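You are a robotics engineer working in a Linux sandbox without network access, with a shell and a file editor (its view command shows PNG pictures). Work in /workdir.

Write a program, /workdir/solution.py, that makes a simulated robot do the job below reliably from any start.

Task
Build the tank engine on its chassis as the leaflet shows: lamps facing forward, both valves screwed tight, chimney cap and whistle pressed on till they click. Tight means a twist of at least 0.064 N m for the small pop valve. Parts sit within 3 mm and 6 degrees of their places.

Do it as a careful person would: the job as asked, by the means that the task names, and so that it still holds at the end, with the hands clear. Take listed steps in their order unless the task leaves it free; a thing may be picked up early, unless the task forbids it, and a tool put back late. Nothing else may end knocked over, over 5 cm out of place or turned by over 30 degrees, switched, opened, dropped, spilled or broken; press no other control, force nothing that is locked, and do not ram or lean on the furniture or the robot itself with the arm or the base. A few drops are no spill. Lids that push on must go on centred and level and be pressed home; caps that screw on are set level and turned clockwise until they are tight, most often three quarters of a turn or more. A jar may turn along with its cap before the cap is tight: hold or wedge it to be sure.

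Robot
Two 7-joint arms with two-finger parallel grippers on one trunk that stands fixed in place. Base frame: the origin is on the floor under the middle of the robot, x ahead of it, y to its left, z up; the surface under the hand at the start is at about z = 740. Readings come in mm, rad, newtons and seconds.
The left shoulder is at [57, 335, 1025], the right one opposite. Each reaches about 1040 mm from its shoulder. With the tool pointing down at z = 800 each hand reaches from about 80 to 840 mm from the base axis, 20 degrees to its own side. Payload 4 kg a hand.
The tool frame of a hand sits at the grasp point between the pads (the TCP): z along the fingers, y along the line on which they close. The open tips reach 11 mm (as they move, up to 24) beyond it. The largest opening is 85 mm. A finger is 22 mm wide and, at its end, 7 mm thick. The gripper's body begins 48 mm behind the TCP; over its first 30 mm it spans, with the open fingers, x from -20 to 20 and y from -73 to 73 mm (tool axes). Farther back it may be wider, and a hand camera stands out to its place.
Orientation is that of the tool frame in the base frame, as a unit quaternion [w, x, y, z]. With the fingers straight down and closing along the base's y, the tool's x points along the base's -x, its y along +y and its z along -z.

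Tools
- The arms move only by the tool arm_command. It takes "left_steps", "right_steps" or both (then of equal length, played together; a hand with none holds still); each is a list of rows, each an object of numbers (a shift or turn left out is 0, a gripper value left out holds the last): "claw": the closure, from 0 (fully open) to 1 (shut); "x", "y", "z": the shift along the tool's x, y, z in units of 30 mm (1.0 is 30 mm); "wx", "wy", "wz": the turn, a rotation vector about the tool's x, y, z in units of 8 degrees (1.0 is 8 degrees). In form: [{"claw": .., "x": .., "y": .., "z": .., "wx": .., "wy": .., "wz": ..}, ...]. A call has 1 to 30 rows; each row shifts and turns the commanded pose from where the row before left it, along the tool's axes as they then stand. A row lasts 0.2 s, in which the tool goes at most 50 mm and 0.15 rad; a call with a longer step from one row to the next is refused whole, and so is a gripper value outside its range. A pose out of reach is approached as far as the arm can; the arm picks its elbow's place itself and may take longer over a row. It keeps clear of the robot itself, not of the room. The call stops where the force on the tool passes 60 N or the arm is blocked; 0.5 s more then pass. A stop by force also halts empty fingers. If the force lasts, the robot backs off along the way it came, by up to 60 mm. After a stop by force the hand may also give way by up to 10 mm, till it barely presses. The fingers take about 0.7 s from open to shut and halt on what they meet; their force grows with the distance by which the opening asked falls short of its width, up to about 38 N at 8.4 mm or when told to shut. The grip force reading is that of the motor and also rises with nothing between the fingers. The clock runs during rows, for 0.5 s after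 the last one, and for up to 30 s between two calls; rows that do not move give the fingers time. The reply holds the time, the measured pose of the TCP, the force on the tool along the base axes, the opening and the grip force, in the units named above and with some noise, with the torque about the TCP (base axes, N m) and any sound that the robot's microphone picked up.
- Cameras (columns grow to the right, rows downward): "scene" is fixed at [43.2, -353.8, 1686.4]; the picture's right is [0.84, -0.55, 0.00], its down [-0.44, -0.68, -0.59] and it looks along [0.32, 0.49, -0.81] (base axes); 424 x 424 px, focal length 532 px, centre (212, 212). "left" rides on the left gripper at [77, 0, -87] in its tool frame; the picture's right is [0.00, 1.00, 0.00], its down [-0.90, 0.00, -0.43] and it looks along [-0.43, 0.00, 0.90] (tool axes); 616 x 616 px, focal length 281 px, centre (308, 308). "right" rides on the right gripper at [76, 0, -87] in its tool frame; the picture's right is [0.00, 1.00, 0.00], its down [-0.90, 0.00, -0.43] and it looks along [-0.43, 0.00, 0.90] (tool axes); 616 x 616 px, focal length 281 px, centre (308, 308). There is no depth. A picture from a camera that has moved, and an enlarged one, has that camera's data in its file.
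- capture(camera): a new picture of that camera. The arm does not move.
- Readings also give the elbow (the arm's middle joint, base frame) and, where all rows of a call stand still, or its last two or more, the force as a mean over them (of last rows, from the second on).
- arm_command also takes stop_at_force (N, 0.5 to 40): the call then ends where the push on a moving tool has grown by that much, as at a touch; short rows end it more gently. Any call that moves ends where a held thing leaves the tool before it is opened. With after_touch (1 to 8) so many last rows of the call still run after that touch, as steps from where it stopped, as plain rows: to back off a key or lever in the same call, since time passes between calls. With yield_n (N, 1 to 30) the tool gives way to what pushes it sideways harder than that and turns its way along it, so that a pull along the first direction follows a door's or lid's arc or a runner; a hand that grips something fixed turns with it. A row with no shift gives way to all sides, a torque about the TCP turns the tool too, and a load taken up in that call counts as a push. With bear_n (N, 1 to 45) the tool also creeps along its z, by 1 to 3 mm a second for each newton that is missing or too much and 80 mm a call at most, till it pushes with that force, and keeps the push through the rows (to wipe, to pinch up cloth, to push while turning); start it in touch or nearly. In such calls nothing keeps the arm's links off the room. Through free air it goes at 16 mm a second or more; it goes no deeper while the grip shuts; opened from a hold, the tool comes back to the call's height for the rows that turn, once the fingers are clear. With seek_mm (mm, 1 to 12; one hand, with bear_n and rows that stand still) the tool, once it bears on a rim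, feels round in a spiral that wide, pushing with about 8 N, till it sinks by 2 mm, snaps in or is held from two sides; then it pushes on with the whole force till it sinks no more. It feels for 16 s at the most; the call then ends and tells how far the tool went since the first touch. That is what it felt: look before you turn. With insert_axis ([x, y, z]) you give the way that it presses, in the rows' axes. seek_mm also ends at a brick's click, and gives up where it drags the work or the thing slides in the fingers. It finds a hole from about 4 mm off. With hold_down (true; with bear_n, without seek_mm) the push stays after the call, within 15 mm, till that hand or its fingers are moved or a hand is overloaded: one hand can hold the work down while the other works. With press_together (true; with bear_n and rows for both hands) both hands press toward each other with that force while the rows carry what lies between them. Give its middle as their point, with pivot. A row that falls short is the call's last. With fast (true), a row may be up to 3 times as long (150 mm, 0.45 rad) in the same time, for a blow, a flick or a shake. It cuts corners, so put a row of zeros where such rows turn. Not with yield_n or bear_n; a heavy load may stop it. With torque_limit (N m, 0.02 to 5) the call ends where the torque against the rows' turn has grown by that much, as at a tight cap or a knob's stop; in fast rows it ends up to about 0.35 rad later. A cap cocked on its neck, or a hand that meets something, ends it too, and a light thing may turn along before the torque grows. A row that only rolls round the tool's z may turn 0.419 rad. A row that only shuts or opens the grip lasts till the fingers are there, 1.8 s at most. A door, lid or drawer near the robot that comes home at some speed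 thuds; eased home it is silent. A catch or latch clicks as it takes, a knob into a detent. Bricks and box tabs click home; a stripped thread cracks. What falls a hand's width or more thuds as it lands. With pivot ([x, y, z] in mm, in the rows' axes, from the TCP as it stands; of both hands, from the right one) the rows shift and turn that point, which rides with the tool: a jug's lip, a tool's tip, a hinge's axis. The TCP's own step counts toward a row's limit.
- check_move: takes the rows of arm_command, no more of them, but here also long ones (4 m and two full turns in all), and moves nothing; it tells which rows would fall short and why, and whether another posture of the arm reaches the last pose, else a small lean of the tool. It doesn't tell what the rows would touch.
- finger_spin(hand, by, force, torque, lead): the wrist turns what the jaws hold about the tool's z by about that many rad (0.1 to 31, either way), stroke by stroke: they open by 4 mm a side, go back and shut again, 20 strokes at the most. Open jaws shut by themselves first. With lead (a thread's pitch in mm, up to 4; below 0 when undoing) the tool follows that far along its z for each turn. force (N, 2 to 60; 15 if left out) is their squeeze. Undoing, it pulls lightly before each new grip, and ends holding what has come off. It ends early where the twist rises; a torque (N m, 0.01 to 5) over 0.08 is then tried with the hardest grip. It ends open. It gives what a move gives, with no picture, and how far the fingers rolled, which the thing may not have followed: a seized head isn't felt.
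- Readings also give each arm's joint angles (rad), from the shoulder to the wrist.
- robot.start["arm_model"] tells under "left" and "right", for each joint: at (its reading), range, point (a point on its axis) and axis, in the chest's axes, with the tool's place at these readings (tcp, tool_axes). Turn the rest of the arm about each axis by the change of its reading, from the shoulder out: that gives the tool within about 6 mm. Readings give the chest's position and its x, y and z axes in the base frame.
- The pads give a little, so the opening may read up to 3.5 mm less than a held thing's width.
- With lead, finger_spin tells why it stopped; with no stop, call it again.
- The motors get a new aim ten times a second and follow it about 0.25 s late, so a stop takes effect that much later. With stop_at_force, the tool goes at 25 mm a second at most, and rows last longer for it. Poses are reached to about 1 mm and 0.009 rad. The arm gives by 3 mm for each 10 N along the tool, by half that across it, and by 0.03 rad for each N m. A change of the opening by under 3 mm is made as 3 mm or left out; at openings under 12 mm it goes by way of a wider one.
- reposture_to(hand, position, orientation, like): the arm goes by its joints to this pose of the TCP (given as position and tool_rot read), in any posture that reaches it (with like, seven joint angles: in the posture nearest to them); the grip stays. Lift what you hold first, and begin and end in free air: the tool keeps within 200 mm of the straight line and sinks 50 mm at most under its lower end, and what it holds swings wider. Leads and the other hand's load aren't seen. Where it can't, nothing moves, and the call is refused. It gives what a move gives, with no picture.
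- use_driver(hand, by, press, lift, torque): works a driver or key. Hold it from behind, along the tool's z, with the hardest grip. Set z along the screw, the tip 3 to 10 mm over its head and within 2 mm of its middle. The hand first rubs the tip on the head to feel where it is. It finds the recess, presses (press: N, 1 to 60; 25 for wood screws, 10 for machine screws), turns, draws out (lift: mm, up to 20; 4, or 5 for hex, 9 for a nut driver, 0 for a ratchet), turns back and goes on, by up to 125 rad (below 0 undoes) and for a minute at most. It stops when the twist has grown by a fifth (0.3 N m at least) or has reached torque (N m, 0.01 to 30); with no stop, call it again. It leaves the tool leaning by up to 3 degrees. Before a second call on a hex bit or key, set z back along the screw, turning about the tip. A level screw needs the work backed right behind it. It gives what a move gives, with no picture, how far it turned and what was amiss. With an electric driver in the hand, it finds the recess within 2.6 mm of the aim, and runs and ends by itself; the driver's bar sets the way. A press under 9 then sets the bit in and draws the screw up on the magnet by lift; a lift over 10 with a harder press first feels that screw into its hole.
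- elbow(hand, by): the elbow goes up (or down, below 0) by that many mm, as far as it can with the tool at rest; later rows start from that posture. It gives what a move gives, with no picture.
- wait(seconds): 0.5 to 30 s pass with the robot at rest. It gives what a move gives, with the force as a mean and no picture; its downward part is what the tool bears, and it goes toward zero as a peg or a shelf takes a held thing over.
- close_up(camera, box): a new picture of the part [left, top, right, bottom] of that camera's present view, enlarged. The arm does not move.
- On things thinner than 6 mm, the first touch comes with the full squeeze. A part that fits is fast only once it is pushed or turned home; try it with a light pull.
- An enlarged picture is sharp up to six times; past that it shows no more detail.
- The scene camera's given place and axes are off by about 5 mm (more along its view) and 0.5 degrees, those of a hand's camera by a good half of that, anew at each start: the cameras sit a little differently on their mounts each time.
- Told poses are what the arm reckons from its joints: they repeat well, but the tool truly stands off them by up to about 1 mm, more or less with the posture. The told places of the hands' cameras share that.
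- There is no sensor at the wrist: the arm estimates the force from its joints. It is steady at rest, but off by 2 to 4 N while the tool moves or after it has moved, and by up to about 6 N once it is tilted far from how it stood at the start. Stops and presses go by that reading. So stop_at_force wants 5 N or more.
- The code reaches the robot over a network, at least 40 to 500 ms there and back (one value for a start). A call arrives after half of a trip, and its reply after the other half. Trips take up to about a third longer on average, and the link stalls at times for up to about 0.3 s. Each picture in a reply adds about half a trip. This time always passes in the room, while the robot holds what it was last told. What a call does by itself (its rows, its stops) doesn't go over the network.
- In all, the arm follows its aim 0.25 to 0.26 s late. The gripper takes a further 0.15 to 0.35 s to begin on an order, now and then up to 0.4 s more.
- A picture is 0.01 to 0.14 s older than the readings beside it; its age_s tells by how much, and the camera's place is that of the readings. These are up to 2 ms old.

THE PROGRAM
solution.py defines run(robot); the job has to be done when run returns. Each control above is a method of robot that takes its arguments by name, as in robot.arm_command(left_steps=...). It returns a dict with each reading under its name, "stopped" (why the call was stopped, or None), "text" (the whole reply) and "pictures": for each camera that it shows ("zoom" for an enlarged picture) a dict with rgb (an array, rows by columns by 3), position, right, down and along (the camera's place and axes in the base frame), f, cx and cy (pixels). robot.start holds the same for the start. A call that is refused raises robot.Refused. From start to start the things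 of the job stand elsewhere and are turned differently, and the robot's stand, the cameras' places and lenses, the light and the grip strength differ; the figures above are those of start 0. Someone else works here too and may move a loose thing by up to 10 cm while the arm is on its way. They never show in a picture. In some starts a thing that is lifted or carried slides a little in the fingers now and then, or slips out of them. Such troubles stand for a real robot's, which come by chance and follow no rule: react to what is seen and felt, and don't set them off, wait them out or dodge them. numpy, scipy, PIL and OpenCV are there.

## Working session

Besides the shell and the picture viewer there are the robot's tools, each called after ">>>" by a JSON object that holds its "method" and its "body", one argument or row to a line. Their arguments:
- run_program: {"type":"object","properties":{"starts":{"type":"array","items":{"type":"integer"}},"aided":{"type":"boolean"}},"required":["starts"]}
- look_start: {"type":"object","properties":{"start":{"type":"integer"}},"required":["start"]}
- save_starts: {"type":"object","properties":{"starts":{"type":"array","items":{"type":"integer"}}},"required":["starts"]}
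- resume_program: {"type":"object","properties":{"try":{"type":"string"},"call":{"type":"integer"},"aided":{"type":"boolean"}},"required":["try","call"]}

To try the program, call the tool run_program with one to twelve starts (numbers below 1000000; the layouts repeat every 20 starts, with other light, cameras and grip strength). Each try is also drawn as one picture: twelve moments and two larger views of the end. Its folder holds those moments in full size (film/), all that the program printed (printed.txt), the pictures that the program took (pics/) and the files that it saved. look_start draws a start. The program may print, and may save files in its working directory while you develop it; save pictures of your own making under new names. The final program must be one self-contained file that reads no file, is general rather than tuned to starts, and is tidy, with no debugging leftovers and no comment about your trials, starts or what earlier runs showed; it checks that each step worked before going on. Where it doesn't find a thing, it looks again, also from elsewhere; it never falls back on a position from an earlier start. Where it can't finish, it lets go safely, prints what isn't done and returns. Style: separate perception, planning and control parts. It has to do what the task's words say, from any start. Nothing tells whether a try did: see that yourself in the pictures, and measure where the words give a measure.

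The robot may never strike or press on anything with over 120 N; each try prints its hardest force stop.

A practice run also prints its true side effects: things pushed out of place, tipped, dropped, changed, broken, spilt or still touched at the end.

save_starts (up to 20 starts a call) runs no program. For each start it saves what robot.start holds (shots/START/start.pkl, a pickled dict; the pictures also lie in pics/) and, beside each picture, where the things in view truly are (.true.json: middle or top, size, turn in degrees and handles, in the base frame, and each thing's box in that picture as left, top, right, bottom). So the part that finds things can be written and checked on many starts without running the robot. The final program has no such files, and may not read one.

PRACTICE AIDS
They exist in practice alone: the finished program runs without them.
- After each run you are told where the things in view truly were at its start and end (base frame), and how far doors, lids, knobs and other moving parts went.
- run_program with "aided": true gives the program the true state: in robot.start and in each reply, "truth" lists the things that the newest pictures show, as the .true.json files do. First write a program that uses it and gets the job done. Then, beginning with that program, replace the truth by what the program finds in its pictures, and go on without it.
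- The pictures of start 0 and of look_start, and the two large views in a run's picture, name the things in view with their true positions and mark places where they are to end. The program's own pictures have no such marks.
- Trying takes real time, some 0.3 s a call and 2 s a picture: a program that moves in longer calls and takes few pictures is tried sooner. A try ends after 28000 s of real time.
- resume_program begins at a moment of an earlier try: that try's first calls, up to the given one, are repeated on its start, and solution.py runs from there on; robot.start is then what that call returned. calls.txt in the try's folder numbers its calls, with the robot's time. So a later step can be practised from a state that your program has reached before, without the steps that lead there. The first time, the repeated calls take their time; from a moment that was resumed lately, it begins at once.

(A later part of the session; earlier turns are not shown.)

```bash
cd /workdir && cat src/d_planning.py
```

```text
# ======================================================================================
# Planning
# ======================================================================================

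SHOULDERS = {'left': np.array([57.0, 335.0, 1025.0]), 'right': np.array([57.0, -335.0, 1025.0])}
UPPER_ARM, FOREARM, WRIST_TO_TCP = 421.0, 314.0, 309.4
PARKED = {'left': (-0.84, 0.3, 0, 1.39, 0, 1.45), 'right': (-0.69, 0.11, 0, 1.64, 0, 1.39)}      # the first six joints, in rad
CAMERA_SPOT = np.array([77.0, 0.0, -87.0])
PLAY = 4.0          # room at each side of a part between the fingers when they are set to take or leave it
STOPOVER_COST, RIGHTING_COST, EASY, AWKWARD = 25.0, 90.0, 150.0, 260.0      # costs of moves
STRAY = 100.0       # how far someone else may move a loose thing
HOVER = 30.0        # a held part is measured this far above the first touch with its place


def arm_shape(side, tools):
    """For an array of tool poses: the reach to the wrist, the bend of the wrist and the roll of the last joint."""
    outward = 1 if side == 'left' else -1
    line = tools[..., :3, 3] - WRIST_TO_TCP * tools[..., :3, 2] - SHOULDERS[side]
    reach, way = np.linalg.norm(line, axis=-1), unit(line)
    along = np.minimum((reach ** 2 + UPPER_ARM ** 2 - FOREARM ** 2) / (2 * reach), UPPER_ARM - 1)
    swivel = np.radians(np.clip(14 - 0.5 * outward * np.degrees(np.arctan2(way[..., 1], way[..., 0])), 0, 45))[..., None]
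    across = unit(np.cross(Z, way))
    lift = np.cos(swivel) * np.cross(way, across) + np.sin(swivel) * outward * across
    forearm = unit(line - along[..., None] * way - np.sqrt(UPPER_ARM ** 2 - along ** 2)[..., None] * lift)
    x, y, z = np.moveaxis(np.einsum('...i,...ij->...j', forearm, tools[..., :3, :3]), -1, 0)
    return reach, np.degrees(np.arccos(np.clip(z, -1, 1))), np.degrees(np.arctan2(-y, x))


def strain(side, tools):
    """A cost for how awkward tool poses are for an arm; infinite where it surely cannot take them."""
    reach, bend, roll = arm_shape(side, tools)
    lean = np.degrees(np.arccos(np.clip(-tools[..., 2, 2], -1, 1)))
    spread = np.linalg.norm((tools[..., :3, 3] - WRIST_TO_TCP * tools[..., :3, 2] - SHOULDERS[side])[..., :2], axis=-1)
    cost = 0.15 * lean + 0.25 * np.maximum(lean - 45, 0) + 0.02 * abs(roll) + 0.5 * np.maximum(abs(roll) - 140, 0) \
        + 0.4 * np.maximum(reach - 670, 0) + 0.2 * np.maximum(350 - reach, 0) + 0.12 * np.maximum(300 - spread, 0) \
        + 1.0 * np.maximum(bend - 100, 0) + 1.0 * np.maximum(35 - bend, 0)
    beyond = (reach > 722) | (reach < 270) | (spread < 120) | (bend > 115) | (bend < 15) | (lean > 92) | (abs(roll) > 168)
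    return np.where(beyond, np.inf, cost)


class Chain:
    """The joints of an arm."""

    def __init__(self, model, chest):
        self.zero, self.limits, self.chest = np.array(model['at']), np.array(model['range']).T, chest
        self.joints = list(zip(np.array(model['axis']), np.array(model['point'])))
        self.tool = pose(np.array(model['tool_axes']), model['tcp'])

    def tools(self, angles):
        """The tool's pose for each row of joint angles."""
        result = self.chest
        for (axis, point), change in zip(self.joints, (angles - self.zero).T):
            turns = np.tile(np.eye(4), (len(change), 1, 1))
            turns[:, :3, :3] = Rotation.from_rotvec(change[:, None] * unit(axis)).as_matrix()
            result = result @ shift(*point) @ turns @ shift(*-point)
        return result @ self.tool


def way_by_joints(chain, start, end, heights, points, random):
    """Joint angles, short steps apart, that lead to the end with the hand high over everything and in front of the robot."""
    ways = []
    for spread in np.linspace(0, 1, 150):
        via = np.clip((start + end) / 2 + spread * random.normal(size=7) * [0.8, 0.6, 0.8, 0.6, 1, 1, 0], *chain.limits * 0.95)
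        path = np.concatenate([np.linspace(start, via, 13)[1:], np.linspace(via, end, 13)[1:]])
        tools, length = chain.tools(path), abs(via - start).max() + abs(end - via).max()
        spots = tools[:, :3, 3]
        outside = np.maximum(np.maximum((230, -800, 0) - spots, spots - (680, 850, 1550)), 0).sum(1)
        ways.append((3 * heights.lift_for(points, tools, 70).sum() + outside.sum() + 60 * length, path, length))
    _, path, length = min(ways, key=lambda way: way[0])
    stride = 12 if length < 1 else 6 if length < 2.4 else 4 if length < 4 else 3
    return path[stride - 1::stride]


def tool_pose(position, yaw, lean=0.0):
    """The tool pointing down, turned by yaw, and leaning about its y so that the camera comes over the TCP."""
    return shift(*position) @ turn(Z, yaw) @ DOWN @ turn(Y, -lean)


def viewpoint(spot, heading, slant, distance):
    """The tool pose at which the camera is so far from a spot and looks at it along the tool, slanting toward the heading."""
    return tool_pose(spot, heading, slant) @ shift(*(-CAMERA_SPOT - Z * distance))


def blend(start, end, fractions, long_way=False):
    """Poses between two: the tool's z swings straight, while it turns about the vertical the short or the long way."""
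    tilts = [rotation_vector(swing(-Z, T[:3, 2])[:3, :3]) for T in (start, end)]
    yaws = [yaw_of(swing(T[:3, 2], -Z) @ T @ DOWN) for T in (start, end)]
    change = (yaws[1] - yaws[0] + 180) % 360 - 180
    change -= 360 * np.sign(change) * long_way
    t = np.asarray(fractions, float)[:, None]
    turns = Rotation.from_rotvec(tilts[0] * (1 - t) + tilts[1] * t) * Rotation.from_rotvec(np.radians(yaws[0] + change * t) * Z)
    return np.array([pose(R @ DOWN[:3, :3], p) for R, p in zip(turns.as_matrix(), start[:3, 3] * (1 - t) + end[:3, 3] * t)])


@lru_cache(maxsize=None)
def hand_planes(inner, outer):
    """The planes of one finger's pieces and of the hand's body, as an array of pieces by six sides by (normal, offset)."""
    pieces, planes = hand_pieces(inner, outer), []
    for skin in pieces[:3] + pieces[6:]:
        mesh = Mesh(skin)
        planes.append(np.column_stack([mesh.normals, mesh.offsets])[[0, 4, 5, 6, 7, 8]])
    return np.array(planes, np.float32)


@lru_cache(maxsize=None)
def hand_mesh(inner, outer):
    return Mesh(*hand_pieces(inner, outer))


@lru_cache(maxsize=None)
def hand_corners(width):
    """The corners of the hand as it opens from a part of this width, each with a one appended."""
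    corners = hand_mesh(width, opening(width)).corners
    corners = corners[ConvexHull(corners).vertices]
    return np.column_stack([corners, np.ones(len(corners))])


def clearance(points, tool, inner, outer):
    """The room between the hand and the nearest of the points, up to 6 mm; below zero if one lies inside."""
    local = (points - tool[:3, 3].astype(np.float32)) @ tool[:3, :3].astype(np.float32)
    local[:, 1] = abs(local[:, 1])
    local = local[(local[:, 2] < 31) & (local[:, 1] < 80) & ((abs(local[:, 0]) < 26) | (local[:, 2] < -44))]
    if not len(local):
        return 6.0
    planes = hand_planes(inner, outer)
    gaps = planes[..., :3].reshape(-1, 3) @ local.T - planes[..., 3].reshape(-1, 1)
    return min(6.0, float(gaps.reshape(len(planes), 6, -1).max(1).min()))


def cloud(bodies, centre, overhangs=True):
    """Points on the bodies round a centre, closer together near it. What lies under an overhang counts as taken."""
    points = [np.zeros((0, 3))]
    for mesh, T in bodies:
        for spacing, low, high in [(2.0, 0, 55), (5.0, 55, 330)]:
            if np.linalg.norm(apply(T, mesh.middle) - centre) < mesh.radius + high and (mesh.radius < 230 or low):
                spots, faces = mesh.surface(spacing)
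                spots = apply(T, spots[mesh.normals[faces] @ T[2, :3] > -0.9])
                distance = np.linalg.norm(spots - centre, axis=1)
                points.append(spots[(distance < high) & ((distance >= low) | (mesh.radius >= 230))])
    points = np.concatenate(points)
    if overhangs and len(points):
        cells = np.floor(points[:, :2] / 3).astype(int) @ [1, 4096]
        order = np.argsort(-points[:, 2])
        tops = points[order[np.unique(cells[order], return_index=True)[1]]]
        points = np.concatenate([points] + [tops - Z * drop for drop in (15, 30, 45, 62, 80)])
    return points[points[:, 2] > centre[2] - 70].astype(np.float32)


class Scene:
    """What stands where."""

    def __init__(self):
        self.board = self.chassis = None
        self.things = []
        self.refused = []       # (side, tool pose) that turned out to be out of reach or of no use

    def bodies(self, *without):
        return [thing.body for thing in self.things if thing not in without]

    def known(self, *without):
        return [thing for thing in [self.board] + self.things if thing and not thing.lost and thing not in without]

    def loose(self, kind):
        return [thing for thing in self.known() if thing.kind is kind and thing.seat is None]

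    def missing(self):
        kinds = [thing.kind for thing in self.known()]
        return [kind for kind in (CHASSIS,) + LOOSE_KINDS for _ in range(kind.count - kinds.count(kind))]

    def open_seats(self, kind):
        return [seat for seat in LEAFLET if seat.kind is kind and self.holder(seat.on) and not self.holder(seat.name)]

    def seat_under(self, thing):
        """The open seat on which a loose thing stands, if any."""
        return next((seat for seat in self.open_seats(thing.kind) for up in (0, seat.drop)
                     if is_at(seat.kind, thing.pose, shift(z=up) @ self.place_of(seat))), None)

    def note(self, found):
        """Takes in a thing that has been found. It stands for the nearest lost one of its kind, if there is any."""
        lost = [thing for thing in self.things if thing.kind is found.kind and thing.lost]
        thing = min(lost, key=lambda thing: np.linalg.norm(thing.middle - found.middle), default=found)
        self.things += [] if lost else [found]
        self.shift(thing, found.pose)
        thing.lost, thing.fallen = False, thing.fallen or overturned(thing.kind, thing.pose)
        if self.seat_under(thing):
            self.put(thing, self.seat_under(thing))

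    def settle(self):
        """Lets lost things that were last known in mid-air come down."""
        for thing in [thing for thing in self.things if thing.lost]:
            corners = apply(thing.pose, thing.kind.mesh.corners)
            thing.pose = shift(z=-max((corners[:, 2] - self.terrain().at(corners)).min(), 0)) @ thing.pose

    def put(self, thing, seat):
        """Notes a part on its seat. One that is the same from both ends counts as facing forward, for what goes on it."""
        place = self.place_of(seat)
        thing.pose = place if thing.kind.folds else nearest_match(thing.kind, thing.pose, place)
        thing.seat, thing.fast = seat, seat.joint == 'loose'

    def seated_on(self, thing):
        return [other for other in self.things if other.seat and self.holder(other.seat.on) is thing]

    def lose(self, thing):
        """Notes that a thing is not where it was thought to be, and with it whatever was put on it."""
        for other in self.seated_on(thing) if thing is not self.chassis else ():
            self.lose(other)
        thing.lost, thing.fallen, thing.seat, thing.fast = True, thing.fallen or bool(thing.seat), None, False

    def shift(self, thing, T):
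        """Gives a thing a new pose; what is seated on it goes along."""
        change, thing.pose = T @ inverse(thing.pose), T
        for other in self.seated_on(thing):
            self.shift(other, change @ other.pose)

    def holder(self, name):
        """The thing that has been put on the seat of this name."""
        return self.chassis if name == 'chassis' else next((t for t in self.things if t.seat and t.seat.name == name), None)

    def place_of(self, seat):
        return self.holder(seat.on).pose @ shift(*seat.at)

    def inset(self, points):
        """How far points lie inside the board's outline."""
        if self.board is None:
            return np.full(points.shape[:-1], np.inf)
        local = (points[..., :2] - self.board.pose[:2, 3]) @ self.board.pose[:2, :2]
        return (BOARD.mesh.high[:2] - abs(local)).min(-1)

    def ground(self, points):
        return np.where(self.inset(points) > 0, BOARD_TOP, TABLE_TOP)

    def rim(self):
        """Points along the board's upper edge."""
        corners = apply(self.board.pose, rectangle(*BOARD.mesh.high))
        return np.concatenate([np.linspace(a, b, 400) for a, b in zip(corners, np.roll(corners, 1, 0))])

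    def heights(self, *without, margin=0):
        return HeightMap(self, self.bodies(*without), margin)

    def terrain(self):
        """The heights of what a fallen part may lie on."""
        return HeightMap(self, [thing.body for thing in self.known(self.board) if thing.kind is not CARD], 0, 0)

    def wary_heights(self, *without):
        """The heights with room for each loose thing to have been moved."""
        heights = self.heights(*without, margin=8)
        loose = [thing for kind in LOOSE_KINDS for thing in self.loose(kind) if thing not in without]
        for thing in loose:
            near = np.linalg.norm(heights.spots() - thing.middle[:2], axis=-1) < thing.kind.mesh.radius + STRAY
            heights.cells[near] = np.maximum(heights.cells[near], apply(thing.pose, thing.kind.mesh.corners)[:, 2].max())
        return heights


class HeightMap:
    """The height of whatever stands at or near each spot. Well off the board there are other people's things."""
    CELL, CORNER, SHAPE = 4.0, np.array([-200.0, -900.0]), (330, 480)

    def __init__(self, scene, bodies, margin, clutter=80):
        spots = self.spots()
        if scene.board is None:
            self.cells = np.full(self.SHAPE, TABLE_TOP + 200, np.float32)
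        else:
            beyond = abs(spots[..., 1] - scene.board.pose[1, 3]) - BOARD.mesh.high[1]
            self.cells = (scene.ground(spots) + np.where(beyond > 75, clutter, 0)).astype(np.float32)
        for mesh, T in bodies:
            points = apply(T, mesh.surface(4.0)[0])
            np.maximum.at(self.cells, self.index(points), points[:, 2])
        size = 2 * round(margin / self.CELL) + 3
        self.cells = cv2.dilate(self.cells, cv2.getStructuringElement(cv2.MORPH_ELLIPSE, (size, size)))

    def spots(self):
        return self.CORNER + self.CELL * (np.moveaxis(np.indices(self.SHAPE), 0, -1) + 0.5)

    def index(self, points):
        cells = np.clip((points[..., :2] - self.CORNER) / self.CELL, 0, np.array(self.SHAPE) - 1).astype(int)
        return cells[..., 0], cells[..., 1]

    def at(self, points):
        return self.cells[self.index(points)]

    def lift_for(self, points, tools, room):
        """How far each tool pose must rise for the points, given in the tool frame, to pass with so much room."""
        placed = np.einsum('nij,mj->nmi', tools[:, :3, :3], points) + tools[:, None, :3, 3]
        return np.maximum((self.at(placed) + room - placed[..., 2]).max(1), 0)


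def hand_points(gap):
    return hand_mesh(round(gap), round(gap)).surface(14.0)[0]
< truncated lines 291-390 >
...f.thing, self.kind, self.ignored = scene, thing, thing.kind, ignored
        self.pose, self.poses = T, T @ spins(thing.kind)
        self.centre = apply(T, self.kind.mesh.middle)
        self.floors = {}

    @cached_property
    def others(self):
        rim = self.scene.rim()
        return np.concatenate([cloud(self.scene.bodies(self.thing, *self.ignored), self.centre),
                               rim[np.linalg.norm(rim - self.centre, axis=1) < 200].astype(np.float32)])

    @cached_property
    def own(self):
        return [cloud([(self.kind.mesh, self.pose)], self.centre, overhangs) for overhangs in (False, True)]

    def strain(self, side, tools):
        """How awkward tool poses are for an arm; infinitely so if they are turned much like one that has failed here."""
        failed = [tool[:3, :3] for other, tool in self.scene.refused
                  if other == side and np.linalg.norm(tool[:3, 3] - self.centre) < self.kind.mesh.radius + 35]
        alike = np.einsum('nij,mij->nm', tools[:, :3, :3], np.reshape(failed, (-1, 3, 3))) > 2.8
        return np.where(alike.any(1), np.inf, strain(side, tools))

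    def floor_costs(self, side):
        """For each grip and each turn of the part, the share of the cost that is quick to reckon."""
        if side not in self.floors:
            options = grips(self.kind)
            upward = np.einsum('sj,gjk->gsk', self.poses[:, 2], options.poses)
            lowest = np.zeros(upward.shape[:2])
            for width in np.unique(options.widths):
                rows = options.widths == width
                lowest[rows] = (upward[rows] @ hand_corners(width).T).min(-1)
            ground = TABLE_TOP if self.scene.inset(self.centre) < 50 else BOARD_TOP
            rows, columns = np.nonzero((upward[..., 2] < 0.035) & (lowest > ground + 0.9))
            tools = self.poses[columns] @ options.poses[rows]
            slant = np.degrees(np.arccos(tools[:, 2, :3] @ unit(CAMERA_SPOT - 20 * Z)))
            self.floors[side] = np.full(lowest.shape, np.inf)
            self.floors[side][rows, columns] = self.strain(side, tools) + 0.7 * np.maximum(slant - 58, 0)
        return self.floors[side]

    def blind(self, tool):
        """Whether something stands between the camera, raised for a look, and the part's foot."""
        eye, foot = apply(tool, CAMERA_SPOT) + Z * (HOVER + 8), self.centre - Z * 0.2 * self.kind.mesh.high[2]
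        way, offsets = unit(eye - foot), self.others[::3] - foot
        along = offsets @ way
        beside = np.linalg.norm(offsets - along[:, None] * way, axis=1)
        return bool(((beside < 5) & (along > self.kind.mesh.radius * 0.7) & (along < np.linalg.norm(eye - foot))
                     & (np.linalg.norm(offsets[:, :2], axis=1) > 14)).any())

    def headroom(self, tool, width):
        """The room between the hand and the board or the table."""
        corners = hand_corners(width) @ tool[:3].T
        return (corners[:, 2] - self.scene.ground(corners)).min()

    def best_hold(self, grip, width, floor, limit=np.inf):
        """The cheapest turn of the part for this grip, or None."""
        best = None
        for index in np.argsort(floor):
            if floor[index] >= limit:
                break
            tool = self.poses[index] @ grip
            headroom = self.headroom(tool, width)
            for play, extra in [(PLAY, 0), (2.5, 4)] if headroom > 0.9 else ():
                room = clearance(self.others, tool, width, opening(width, play))
                cost = floor[index] + extra + 3.5 * max(4.5 - room, 0) ** 1.5 + 3 * max(2.5 - headroom, 0)
                if room > 0.7 and cost < limit and clearance(self.own[1], tool, *[opening(width, play)] * 2) > 0.7:
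                    cost += 12 * self.blind(tool)
                    if cost < limit:
                        best, limit = Hold(cost, tool, play), cost
                if room > 3 or room < -2:
                    break
        return best

    def fits(self, grip, width):
        """Whether the shut fingers meet the part with their pads alone."""
        return clearance(self.own[0], self.pose @ grip, width + 1.5, width + 1.5) > -0.1


Move = namedtuple('Move', 'cost thing side width take leave target')


def lower_bounds(source, target, side):
    return grips(source.kind).costs + source.floor_costs(side).min(1) + target.floor_costs(side).min(1)


def best_move(source, target, limit, budget=1200):
    """The cheapest way for one of the arms to take a part at one site and leave it at another, or None."""
    options, best = grips(source.kind), None
    queue = [(bound, side, i) for side in SHOULDERS for i, bound in enumerate(lower_bounds(source, target, side)) if bound < limit]
    queue.sort()
    thinned = queue[:budget // 2] + queue[budget // 2::max(1, 2 * len(queue) // budget)]
    for bound, side, i in thinned:
        if bound >= limit - 1:
            break
        grip, width = options.poses[i], options.widths[i]
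        here, there = source.floor_costs(side)[i], target.floor_costs(side)[i]
        take = source.best_hold(grip, width, here, limit - options.costs[i] - there.min())
        leave = take and source.fits(grip, width) and target.best_hold(grip, width, there, limit - options.costs[i] - take.cost)
        if leave:
            limit = options.costs[i] + take.cost + leave.cost
            best = Move(limit, source.thing, side, width, take, leave, target)
    return best


class Floor:
    """The room on the board for setting a thing down."""

    def __init__(self, scene, thing):
        self.scene, self.thing, heights = scene, thing, scene.heights(thing)
        room = cv2.distanceTransform((heights.cells < BOARD_TOP + 1).astype(np.uint8), cv2.DIST_L2, 5) * heights.CELL
        inset = scene.inset(heights.spots())
        window = np.ix_((inset > -8).any(1), (inset > -8).any(0))
        self.spots = heights.spots()[window]
        self.ease = np.where((room > 8) & (inset > 8), np.minimum(room, 60) + np.minimum(inset, 25), -1e3)[window]
        self.detour = sum(np.linalg.norm(self.spots - other.middle[:2], axis=-1) for other in (thing, scene.chassis))

    def best_spots(self, T, count):
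        """For the thing in this pose over the origin: the roomiest spots, well apart and not far out of its way, with their worth."""
        outline = np.round(apply(T, self.thing.kind.mesh.corners)[:, 1::-1] / HeightMap.CELL).astype(np.int32)
        half, found = abs(outline).max(), []
        footprint = cv2.fillConvexPoly(np.zeros((2 * half + 1,) * 2, np.uint8), cv2.convexHull(outline + half), 1)
        worth = cv2.erode(self.ease, footprint) - 0.03 * self.detour
        while len(found) < count and worth.max() > -500:
            found.append((worth.max(), self.spots[np.unravel_index(worth.argmax(), worth.shape)]))
            worth[np.linalg.norm(self.spots - found[-1][1], axis=-1) < 90] = -1e3
        return found

    def sites(self, R, count):
        """Sites for the thing turned like this and then about the vertical, the roomiest first."""
        kind = self.thing.kind
        T = pose(R, -R @ kind.mesh.middle)
        T[2, 3] -= footing(kind, T)
        span = 360 if R[2, 2] < 0.999 else 360 // kind.folds if kind.folds else 1
        poses = [(worth, shift(*spot, BOARD_TOP) @ turn(Z, yaw) @ T) for yaw in range(0, span, 45)
                 for worth, spot in self.best_spots(turn(Z, yaw) @ T, count)]
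        return [Site(self.scene, self.thing, U) for _, U in sorted(poses, key=lambda pair: -pair[0])]


def stopovers(scene, thing):
    """Sites at which a thing could be set down on its way: upright, or lying as it does or on another side."""
    floor, upright = Floor(scene, thing), thing.kind.standing and thing.pose[2, 2] > 0.8
    return [site for R in ([np.eye(3)] if upright else rests(thing.kind)) if R[2, 2] > -0.5 for site in floor.sites(R, 3)]


def move_toward(scene, seat, things, limit):
    """The cheapest move of one of these parts to a seat or to a stopover on its way there, or None."""
    best = None
    pairs = [(Site(scene, thing, thing.pose), Site(scene, thing, shift(z=seat.drop) @ scene.place_of(seat))) for thing in things]
    for source, target in pairs:
        move = best_move(source, target, limit)
        if move:
            best, limit = move, move.cost
    for source, target in pairs if limit > STOPOVER_COST + 20 else ():
        bounds = [(sum(min(lower_bounds(a, b, side).min() for side in SHOULDERS) for a, b in [(source, site), (site, target)]), site)
                  for site in stopovers(scene, source.thing)]
        for bound, site in sorted(bounds, key=lambda pair: pair[0])[:8]:
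            toll = STOPOVER_COST * (1 + source.thing.stopovers)
            second = bound + toll < limit and best_move(site, target, limit - toll, 400)
            first = second and best_move(source, site, limit - toll - second.cost, 800)
            if first:
                best, limit = first, first.cost + second.cost + toll
    return best


def turns_left(kind, up):
    """How often a part that lies with this one of its own directions upward has to be turned over before it stands."""
    one_grip = kind.folds == 0 or any(pinch.axis < 2 and abs(up[pinch.axis]) < 0.7 for pinch in kind.pinches)
    return 0 if up[2] > 0.7 else 1 if up[2] > -0.7 and one_grip else 2


def teetering(kind, R):
    """Turns from which a part, once let go, drops back to this rest: the rest tilted over each of its edges."""
    size = kind.mesh.high - kind.mesh.low
    axes = [Y, -Y] if kind.folds == 0 else [X, -X, Y, -Y]
    limits = [math.degrees(math.atan2(abs(np.cross(axis, Z) @ R) @ size, abs(R[2]) @ size)) for axis in axes]
    return [turn(axis, 0.6 * limit)[:3, :3] @ R for axis, limit in zip(axes, limits)]


def righting_move(scene, thing):
    """A move that gets a thing out into the open and, as far as it can, nearer to standing upright; or None."""
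    kind, source, best, limit = thing.kind, Site(scene, thing, thing.pose), None, 2 * AWKWARD
    ups = thing.pose[2, :3] @ spins(kind)[:, :3, :3]
    now = max(rests(kind), key=lambda R: (ups @ R[2]).max())
    turns = [(now, RIGHTING_COST * turns_left(kind, now[2]))]
    for R in rests(kind):
        if turns_left(kind, R[2]) < turns_left(kind, now[2]):
            toll = RIGHTING_COST * turns_left(kind, R[2])
            nearer = [tilted for tilted in teetering(kind, R) if (ups @ tilted[2]).max() > (ups @ R[2]).max() + 0.05]
            turns += [(R, toll)] + [(tilted, toll + 15) for tilted in nearer]
    floor, tried = Floor(scene, thing), Counter()
    sites = [(toll + min(lower_bounds(source, site, side).min() for side in SHOULDERS), toll, site)
             for R, toll in turns for site in floor.sites(R, 2)]
    for bound, toll, site in sorted(sites, key=lambda entry: entry[0]):
        tried[toll] += 1
        move = bound < limit and tried[toll] < 9 and best_move(source, site, min(limit - toll, AWKWARD), 600)
        if move:
            best, limit = move, move.cost + toll
    return best


def gap_between(first, second):
    skins = [apply(thing.pose, thing.kind.mesh.surface(6.0)[0]) for thing in (first, second)]
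    return cKDTree(skins[0]).query(skins[1])[0].min()


def clearing_move(scene, things):
    """A move that takes a close neighbour of one of these things out of the way, or None."""
    neighbours = [other for kind in LOOSE_KINDS if kind.pinches for other in scene.loose(kind) if other.stopovers < 2]
    pairs = [(gap_between(thing, other), other) for thing in things for other in neighbours if other is not thing]
    for gap, other in sorted(pairs, key=lambda pair: pair[0])[:3]:
        source = Site(scene, other, other.pose)
        moves = [best_move(source, site, EASY, 300) for site in stopovers(scene, other)[:6 if gap < 45 else 0]]
        if any(moves):
            return min(filter(None, moves), key=lambda move: move.cost)
    return None


def next_move(scene, seat):
    """The next move toward filling a seat, or None. A part that has tumbled is stood up first."""
    things = sorted(scene.loose(seat.kind), key=lambda thing: thing.stopovers)
    tumbled = [thing for thing in things if overturned(thing.kind, thing.pose)]
    ready = [thing for thing in things if thing not in tumbled]

    def righting(parts):
        return next(filter(None, (righting_move(scene, thing) for thing in parts)), None)

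    return move_toward(scene, seat, ready, EASY) or righting(tumbled) or move_toward(scene, seat, things, AWKWARD) \
        or righting(ready) or clearing_move(scene, things)


Push = namedtuple('Push', 'worth thing side start way')


def ways_out(site, skin):
    """The level shifts that give a thing more room without running it into anything or off its ground, each with its worth."""
    scene, lengths, found = site.scene, np.arange(0, 51, 5), []
    walls = cKDTree(site.others[site.others[:, 2] > skin[:, 2].min() + 2])
    for heading in range(0, 360, 15):
        ways = lengths[:, None] * apply(turn(Z, heading), X)
        gaps, ends = walls.query(skin + ways[:, None], distance_upper_bound=20)[0], site.centre + ways
        touches, rooms = (gaps < 1.5).sum(1), np.minimum(gaps.min(1), 20)
        free = (touches <= touches[0] + 2) & (scene.ground(ends) == scene.ground(site.centre)) \
            & (scene.inset(ends) > min(scene.inset(site.centre), 30) - 20)
        worths = np.where(np.minimum.accumulate(free), rooms - rooms[0] - 0.1 * lengths, 0)
        found += [(worths.max(), ways[worths.argmax()])] * int(worths.max() > 3)
    return found


def best_push(scene, thing):
    """The best push with the shut fingertips that gets a thing out of a tight spot, or None."""
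    site, mesh, pushes = Site(scene, thing, thing.pose), thing.kind.mesh, []
    skin = apply(thing.pose, mesh.surface(3.0 if mesh.radius < 35 else 6.0)[0])
    tips = hand_mesh(0, 0).surface(4.0)[0]
    tips, height = tips[tips[:, 2] > finger_tip(0) - np.ptp(skin[:, 2])], skin[:, 2].min() + 2.5 + finger_tip(0)
    for worth, way in ways_out(site, skin):
        ahead, heading = unit(way), math.degrees(math.atan2(way[1], way[0]))
        for angle, aside in itertools.product((0, 90, 180, 270), (-6, -3, 0, 3, 6)):
            tool = tool_pose([*site.centre[:2], height] + aside * np.cross(Z, ahead), heading + angle)
            start = shift(*ahead * ((skin @ ahead).min() - (apply(tool, tips) @ ahead).max() - 3)) @ tool
            path = [shift(*share * (way + 5 * ahead)) @ start for share in np.linspace(0, 1, 6)]
            room = min(min(clearance(site.others, T, 0, 0), 2 * site.headroom(T, 0)) for T in path)
            for side in SHOULDERS if room > 1.5 else ():
                cost = 0.3 * abs(aside) + 0.2 * site.strain(side, start[None])[0]
                pushes.append(Push(worth + 2 * min(room, 4) - cost, thing, side, start, way + 5 * ahead))
    return max((push for push in pushes if np.isfinite(push.worth)), key=lambda push: push.worth, default=None)
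```

```bash
cd /workdir && sed -n 288,335p src/d_planning.py; grep -n "r n\|repo r" runs/041_start75/trace.txt | grep "q\[" | cut -c1-150 | tail -32
```

```text
def hand_points(gap):
    return hand_mesh(round(gap), round(gap)).surface(14.0)[0]


def levels_over(path, heights, points):
    """Heights for the poses of a way that clear everything in one arch without steep slopes."""
    level = path[:, 2, 3] + heights.lift_for(points, path, 16)
    top = level.argmax()
    level = np.concatenate([np.maximum.accumulate(level[:top]), np.maximum.accumulate(level[top:][::-1])[::-1]])
    return (level[None] - 0.7 * np.linalg.norm(path[:, None, :2, 3] - path[None, :, :2, 3], axis=2)).max(1)


def route(side, start, end, roll, heights, points):
    """Ways for the tool from start to end, as lists of legs: straight up, across over everything, straight down.

    They bow out forward where the wrist would come too near the shoulder.
    The way on which the last joint, now at `roll`, keeps further from its stops comes first. The other counts if it may be possible.
    """
    ways = []
    for long_way in (False, True):
        path = blend(start, end, np.linspace(0, 1, 41), long_way)
        path[:, 2, 3] = levels_over(path, heights, points)
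        wrists = path[:, :3, 3] - WRIST_TO_TCP * path[:, :3, 2] - SHOULDERS[side]
        cramped = np.sqrt(np.maximum(320 ** 2 - wrists[:, 2] ** 2, 150 ** 2)) - np.linalg.norm(wrists[:, :2], axis=1)
        if cramped[8:-8].max() > 0:
            path[:, 0, 3] += min(cramped[8:-8].max(), 200) * np.sin(np.linspace(0, np.pi, 41)) ** 0.7
            path[:, 2, 3] = levels_over(path, heights, points)
        rolls = np.unwrap(arm_shape(side, path)[2], period=360)
        rolls += 360 * round((roll - rolls[0]) / 360)
        ways.append((abs(rolls[-1]), [[path[0]], list(path[1:]), [end]]))
    ways.sort(key=lambda way: way[0])
    return [legs for final_roll, legs in ways if final_roll < 200 or legs is ways[0][1]]


Grips = namedtuple('Grips', 'poses widths costs')


@lru_cache(maxsize=None)
def grips(kind):
    """The ways to hold a part, as tool poses in its frame, with a cost for how poorly each holds."""
    found, heft = [], max(0.3, kind.mesh.radius / 120)
    for pinch in kind.pinches:
        axis, half = np.eye(3)[pinch.axis], np.array(pinch.half, float) * (1 - np.eye(3)[pinch.axis])
        ticks = [np.linspace(-h, h, int(min(h * 1.4, 40)) * 2 + 1) for h in half]
        patch = np.stack(np.meshgrid(*ticks), -1).reshape(-1, 3) + pinch.middle
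        size = min(2 * np.linalg.norm(half), 16)
        signs = (1, -1) if kind.folds == 1 or pinch.axis == 2 else (1,)
1:   #2 arm_ r n15  t4 [334.9 -555.1 1077.9] F [0 0 -2] q[-0.9 0.1 -0.3 1.6 0.0 1.4 2.0] g 85.3 0.1  
24:   #29 arm_ r n19  t55 [414.5 90.5 895.7] F [-1 -0 0] q[0.4 0.9 -0.9 1.3 0.7 1.2 2.3] g 85.3 0.1  
25:   #32 arm_ r n16  t60 [414.6 90.6 966.7] F [1 -1 -0] q[0.6 0.7 -0.5 1.2 0.3 1.3 1.0] g 85.3 0.0  
26:   #35 arm_ r n14  t64 [414.5 90.6 955.1] F [1 -1 0] q[0.8 0.6 -0.2 1.2 0.1 1.3 -0.4] g 85.3 0.0  
28:   #39 arm_ r n16  t72 [415.4 90.1 966.9] F [1 -2 0] q[1.0 0.6 0.2 1.2 -0.1 1.3 -1.8] g 85.3 0.0  
31:   #42 arm_ r n9  t76 [280.6 -128.7 962.4] F [-1 1 -0] q[0.8 0.1 0.0 2.1 -0.0 1.0 -0.7] g 85.3 0.0  
32:   #45 arm_ r n6  t78 [467.3 -127.1 961.4] F [-2 -0 -1] q[0.5 0.4 0.1 1.6 -0.0 1.1 -0.4] g 85.3 0.0  
33:   #48 arm_ r n6  t81 [477.0 -34.5 961.6] F [-1 -1 1] q[0.6 0.5 -0.0 1.4 0.0 1.2 -0.1] g 85.3 0.1  
34:   #51 arm_ r n6  t84 [318.8 -63.1 962.5] F [2 1 -1] q[0.6 0.3 -0.2 1.9 0.1 1.0 0.2] g 85.3 0.0  
35:   #54 arm_ r n6  t87 [357.4 58.2 961.5] F [-0 1 0] q[0.7 0.5 -0.3 1.5 0.2 1.2 0.5] g 85.3 0.1  
36:   #57 arm_ r n6  t90 [505.6 68.0 962.3] F [-1 -2 0] q[0.7 0.8 -0.2 1.0 0.1 1.4 0.3] g 85.3 0.0  
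37:   #60 arm_ r n16  t94 [336.4 -556.9 1075.9] F [-0 -1 2] q[-0.3 0.1 0.5 1.6 -0.1 1.4 0.2] g 85.3 0.1  
239:   #188 arm_ r n25  t317 [396.3 -84.9 822.1] F [-0 -2 1] q[0.8 0.6 -0.3 2.1 1.1 0.8 0.7] g 24.8 0.1  
250:   #197 arm_ r n26  t332 [392.9 236.9 955.4] F [0 -1 3] q[1.5 0.7 0.2 1.6 1.4 0.8 -2.2] g 16.0 36.7  
265:   #208 arm_ r n27  t351 [334.9 -556.1 1080.4] F [1 0 -0] q[1.3 -0.3 1.7 1.7 0.3 1.4 -2.5] g 24.8 0.0  
```

```bash
cd /workdir && for d in runs/0{28,36,38,40,41}_*; do echo -n "$(basename $d) $(grep -c ' check ' $d/trace.txt)/$(grep -c ' repo ' $d/trace.txt); "; done; echo; grep -h " check " runs/0{28,36,38,40,41}_*/trace.txt | grep -v start75 | sed 's/.*(row [0-9]*: //' | sed 's/short by[^;)]*//' | sort | uniq -c | sort -rn | head -20; grep -h "^\*\* [a-zA-Z]" runs/0{28,36,38,40,41}_*/trace.txt | grep -v "^\*\* find" | sed 's/^[^:]*: //' | sort | uniq -c | sort -rn
```

```text
028_start21 1/14; 028_start22 0/8; 028_start23 1/22; 028_start24 0/8; 028_start50 1/0; 028_start54 1/14; 028_start55 0/12; 028_start56 1/10; 036_start25 0/18; 036_start26 0/0; 036_start27 0/20; 036_start28 0/6; 036_start29 1/18; 036_start31 0/6; 036_start32 0/10; 036_start33 0/6; 038_start40 0/18; 038_start57 0/18; 038_start58 0/14; 038_start59 1/14; 038_start61 1/24; 038_start64 0/4; 038_start70 3/24; 038_start72 0/4; 040_start41 0/0; 040_start42 0/10; 040_start43 0/12; 040_start46 0/8; 040_start49 2/12; 040_start74 0/18; 040_start80 0/18; 040_start84 1/12; 041_start41 1/14; 041_start45 0/16; 041_start47 0/15; 041_start48 0/6; 041_start51 0/6; 041_start52 0/4; 041_start53 0/8; 041_start75 16/0; 041_start76 0/20; 041_start77 0/0; 041_start78 0/20; 041_start79 0/20; 
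     16 joint 1 at its end (1 is at the shoulder); ; another posture of the arm reaches the last pose)']
      9 joint 6, 7 at its end (1 is at the shoulder); ; another posture of the arm reaches the last pose)']
      1 the arm would meet the robot's body; ; no clear posture reaches the last pose from here; it does with the tool turned by [0.244, -0.052, 0.105] rad about the base axes)"]
      1 the arm would meet the robot's body; ; no clear posture reaches the last pose from here; it does with the tool turned by [0.244, -0.035, 0.105] rad about the base axes)"]
      1 the arm would meet the robot's body; ; no clear posture reaches the last pose from here; it does with the tool turned by [0.227, -0.07, 0.105] rad about the base axes)"]
      1 joint 7 at its end (1 is at the shoulder); ; another posture of the arm reaches the last pose)']
      1 joint 4 at its end (1 is at the shoulder); ; another posture of the arm reaches the last pose)']
      1 joint 1, 6 at its end (1 is at the shoulder); ; another posture of the arm reaches the last pose)']
     40 ** The engine is built.
     18 the right arm cannot take the planned grip
      8 the sandbox slipped out of the fingers
      6 the side tank is not where it was
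      6 the rear valve does not go into its place
      5 the valve slipped out of the fingers
      5 the fingers did not close on the valve
      5 no grip is free for the front valve
      3 the valve is not where it was
      3 the side tank slipped out of the fingers
      3 the chassis was not found
      2 the smokebox slipped out of the fingers
      2 the coal slipped out of the fingers
      2 the chimney cap slipped out of the fingers
      2 the cab slipped out of the fingers
      1 the whistle lies otherwise than it seemed
      1 the smokebox is not where it was
      1 the sandbox has shifted in the fingers
      1 the roof slipped out of the fingers
      1 the roof is not where it was
      1 the lamp is not where it was
      1 the dome cover slipped out of the fingers
      1 left side tank, right side tank, boiler, smokebox, rear valve, front valve, left filler lid, right filler lid, dome cover, chimney, chimney cap, bunker, coal, cab, roof, whistle, left lamp, right lamp, left sandbox, right sandbox.
      1 dev limit at whistle
      1 dev limit at front valve
      1 ** Traceback (most recent call last):
      1 ** The rear valve is not on its seat.
```

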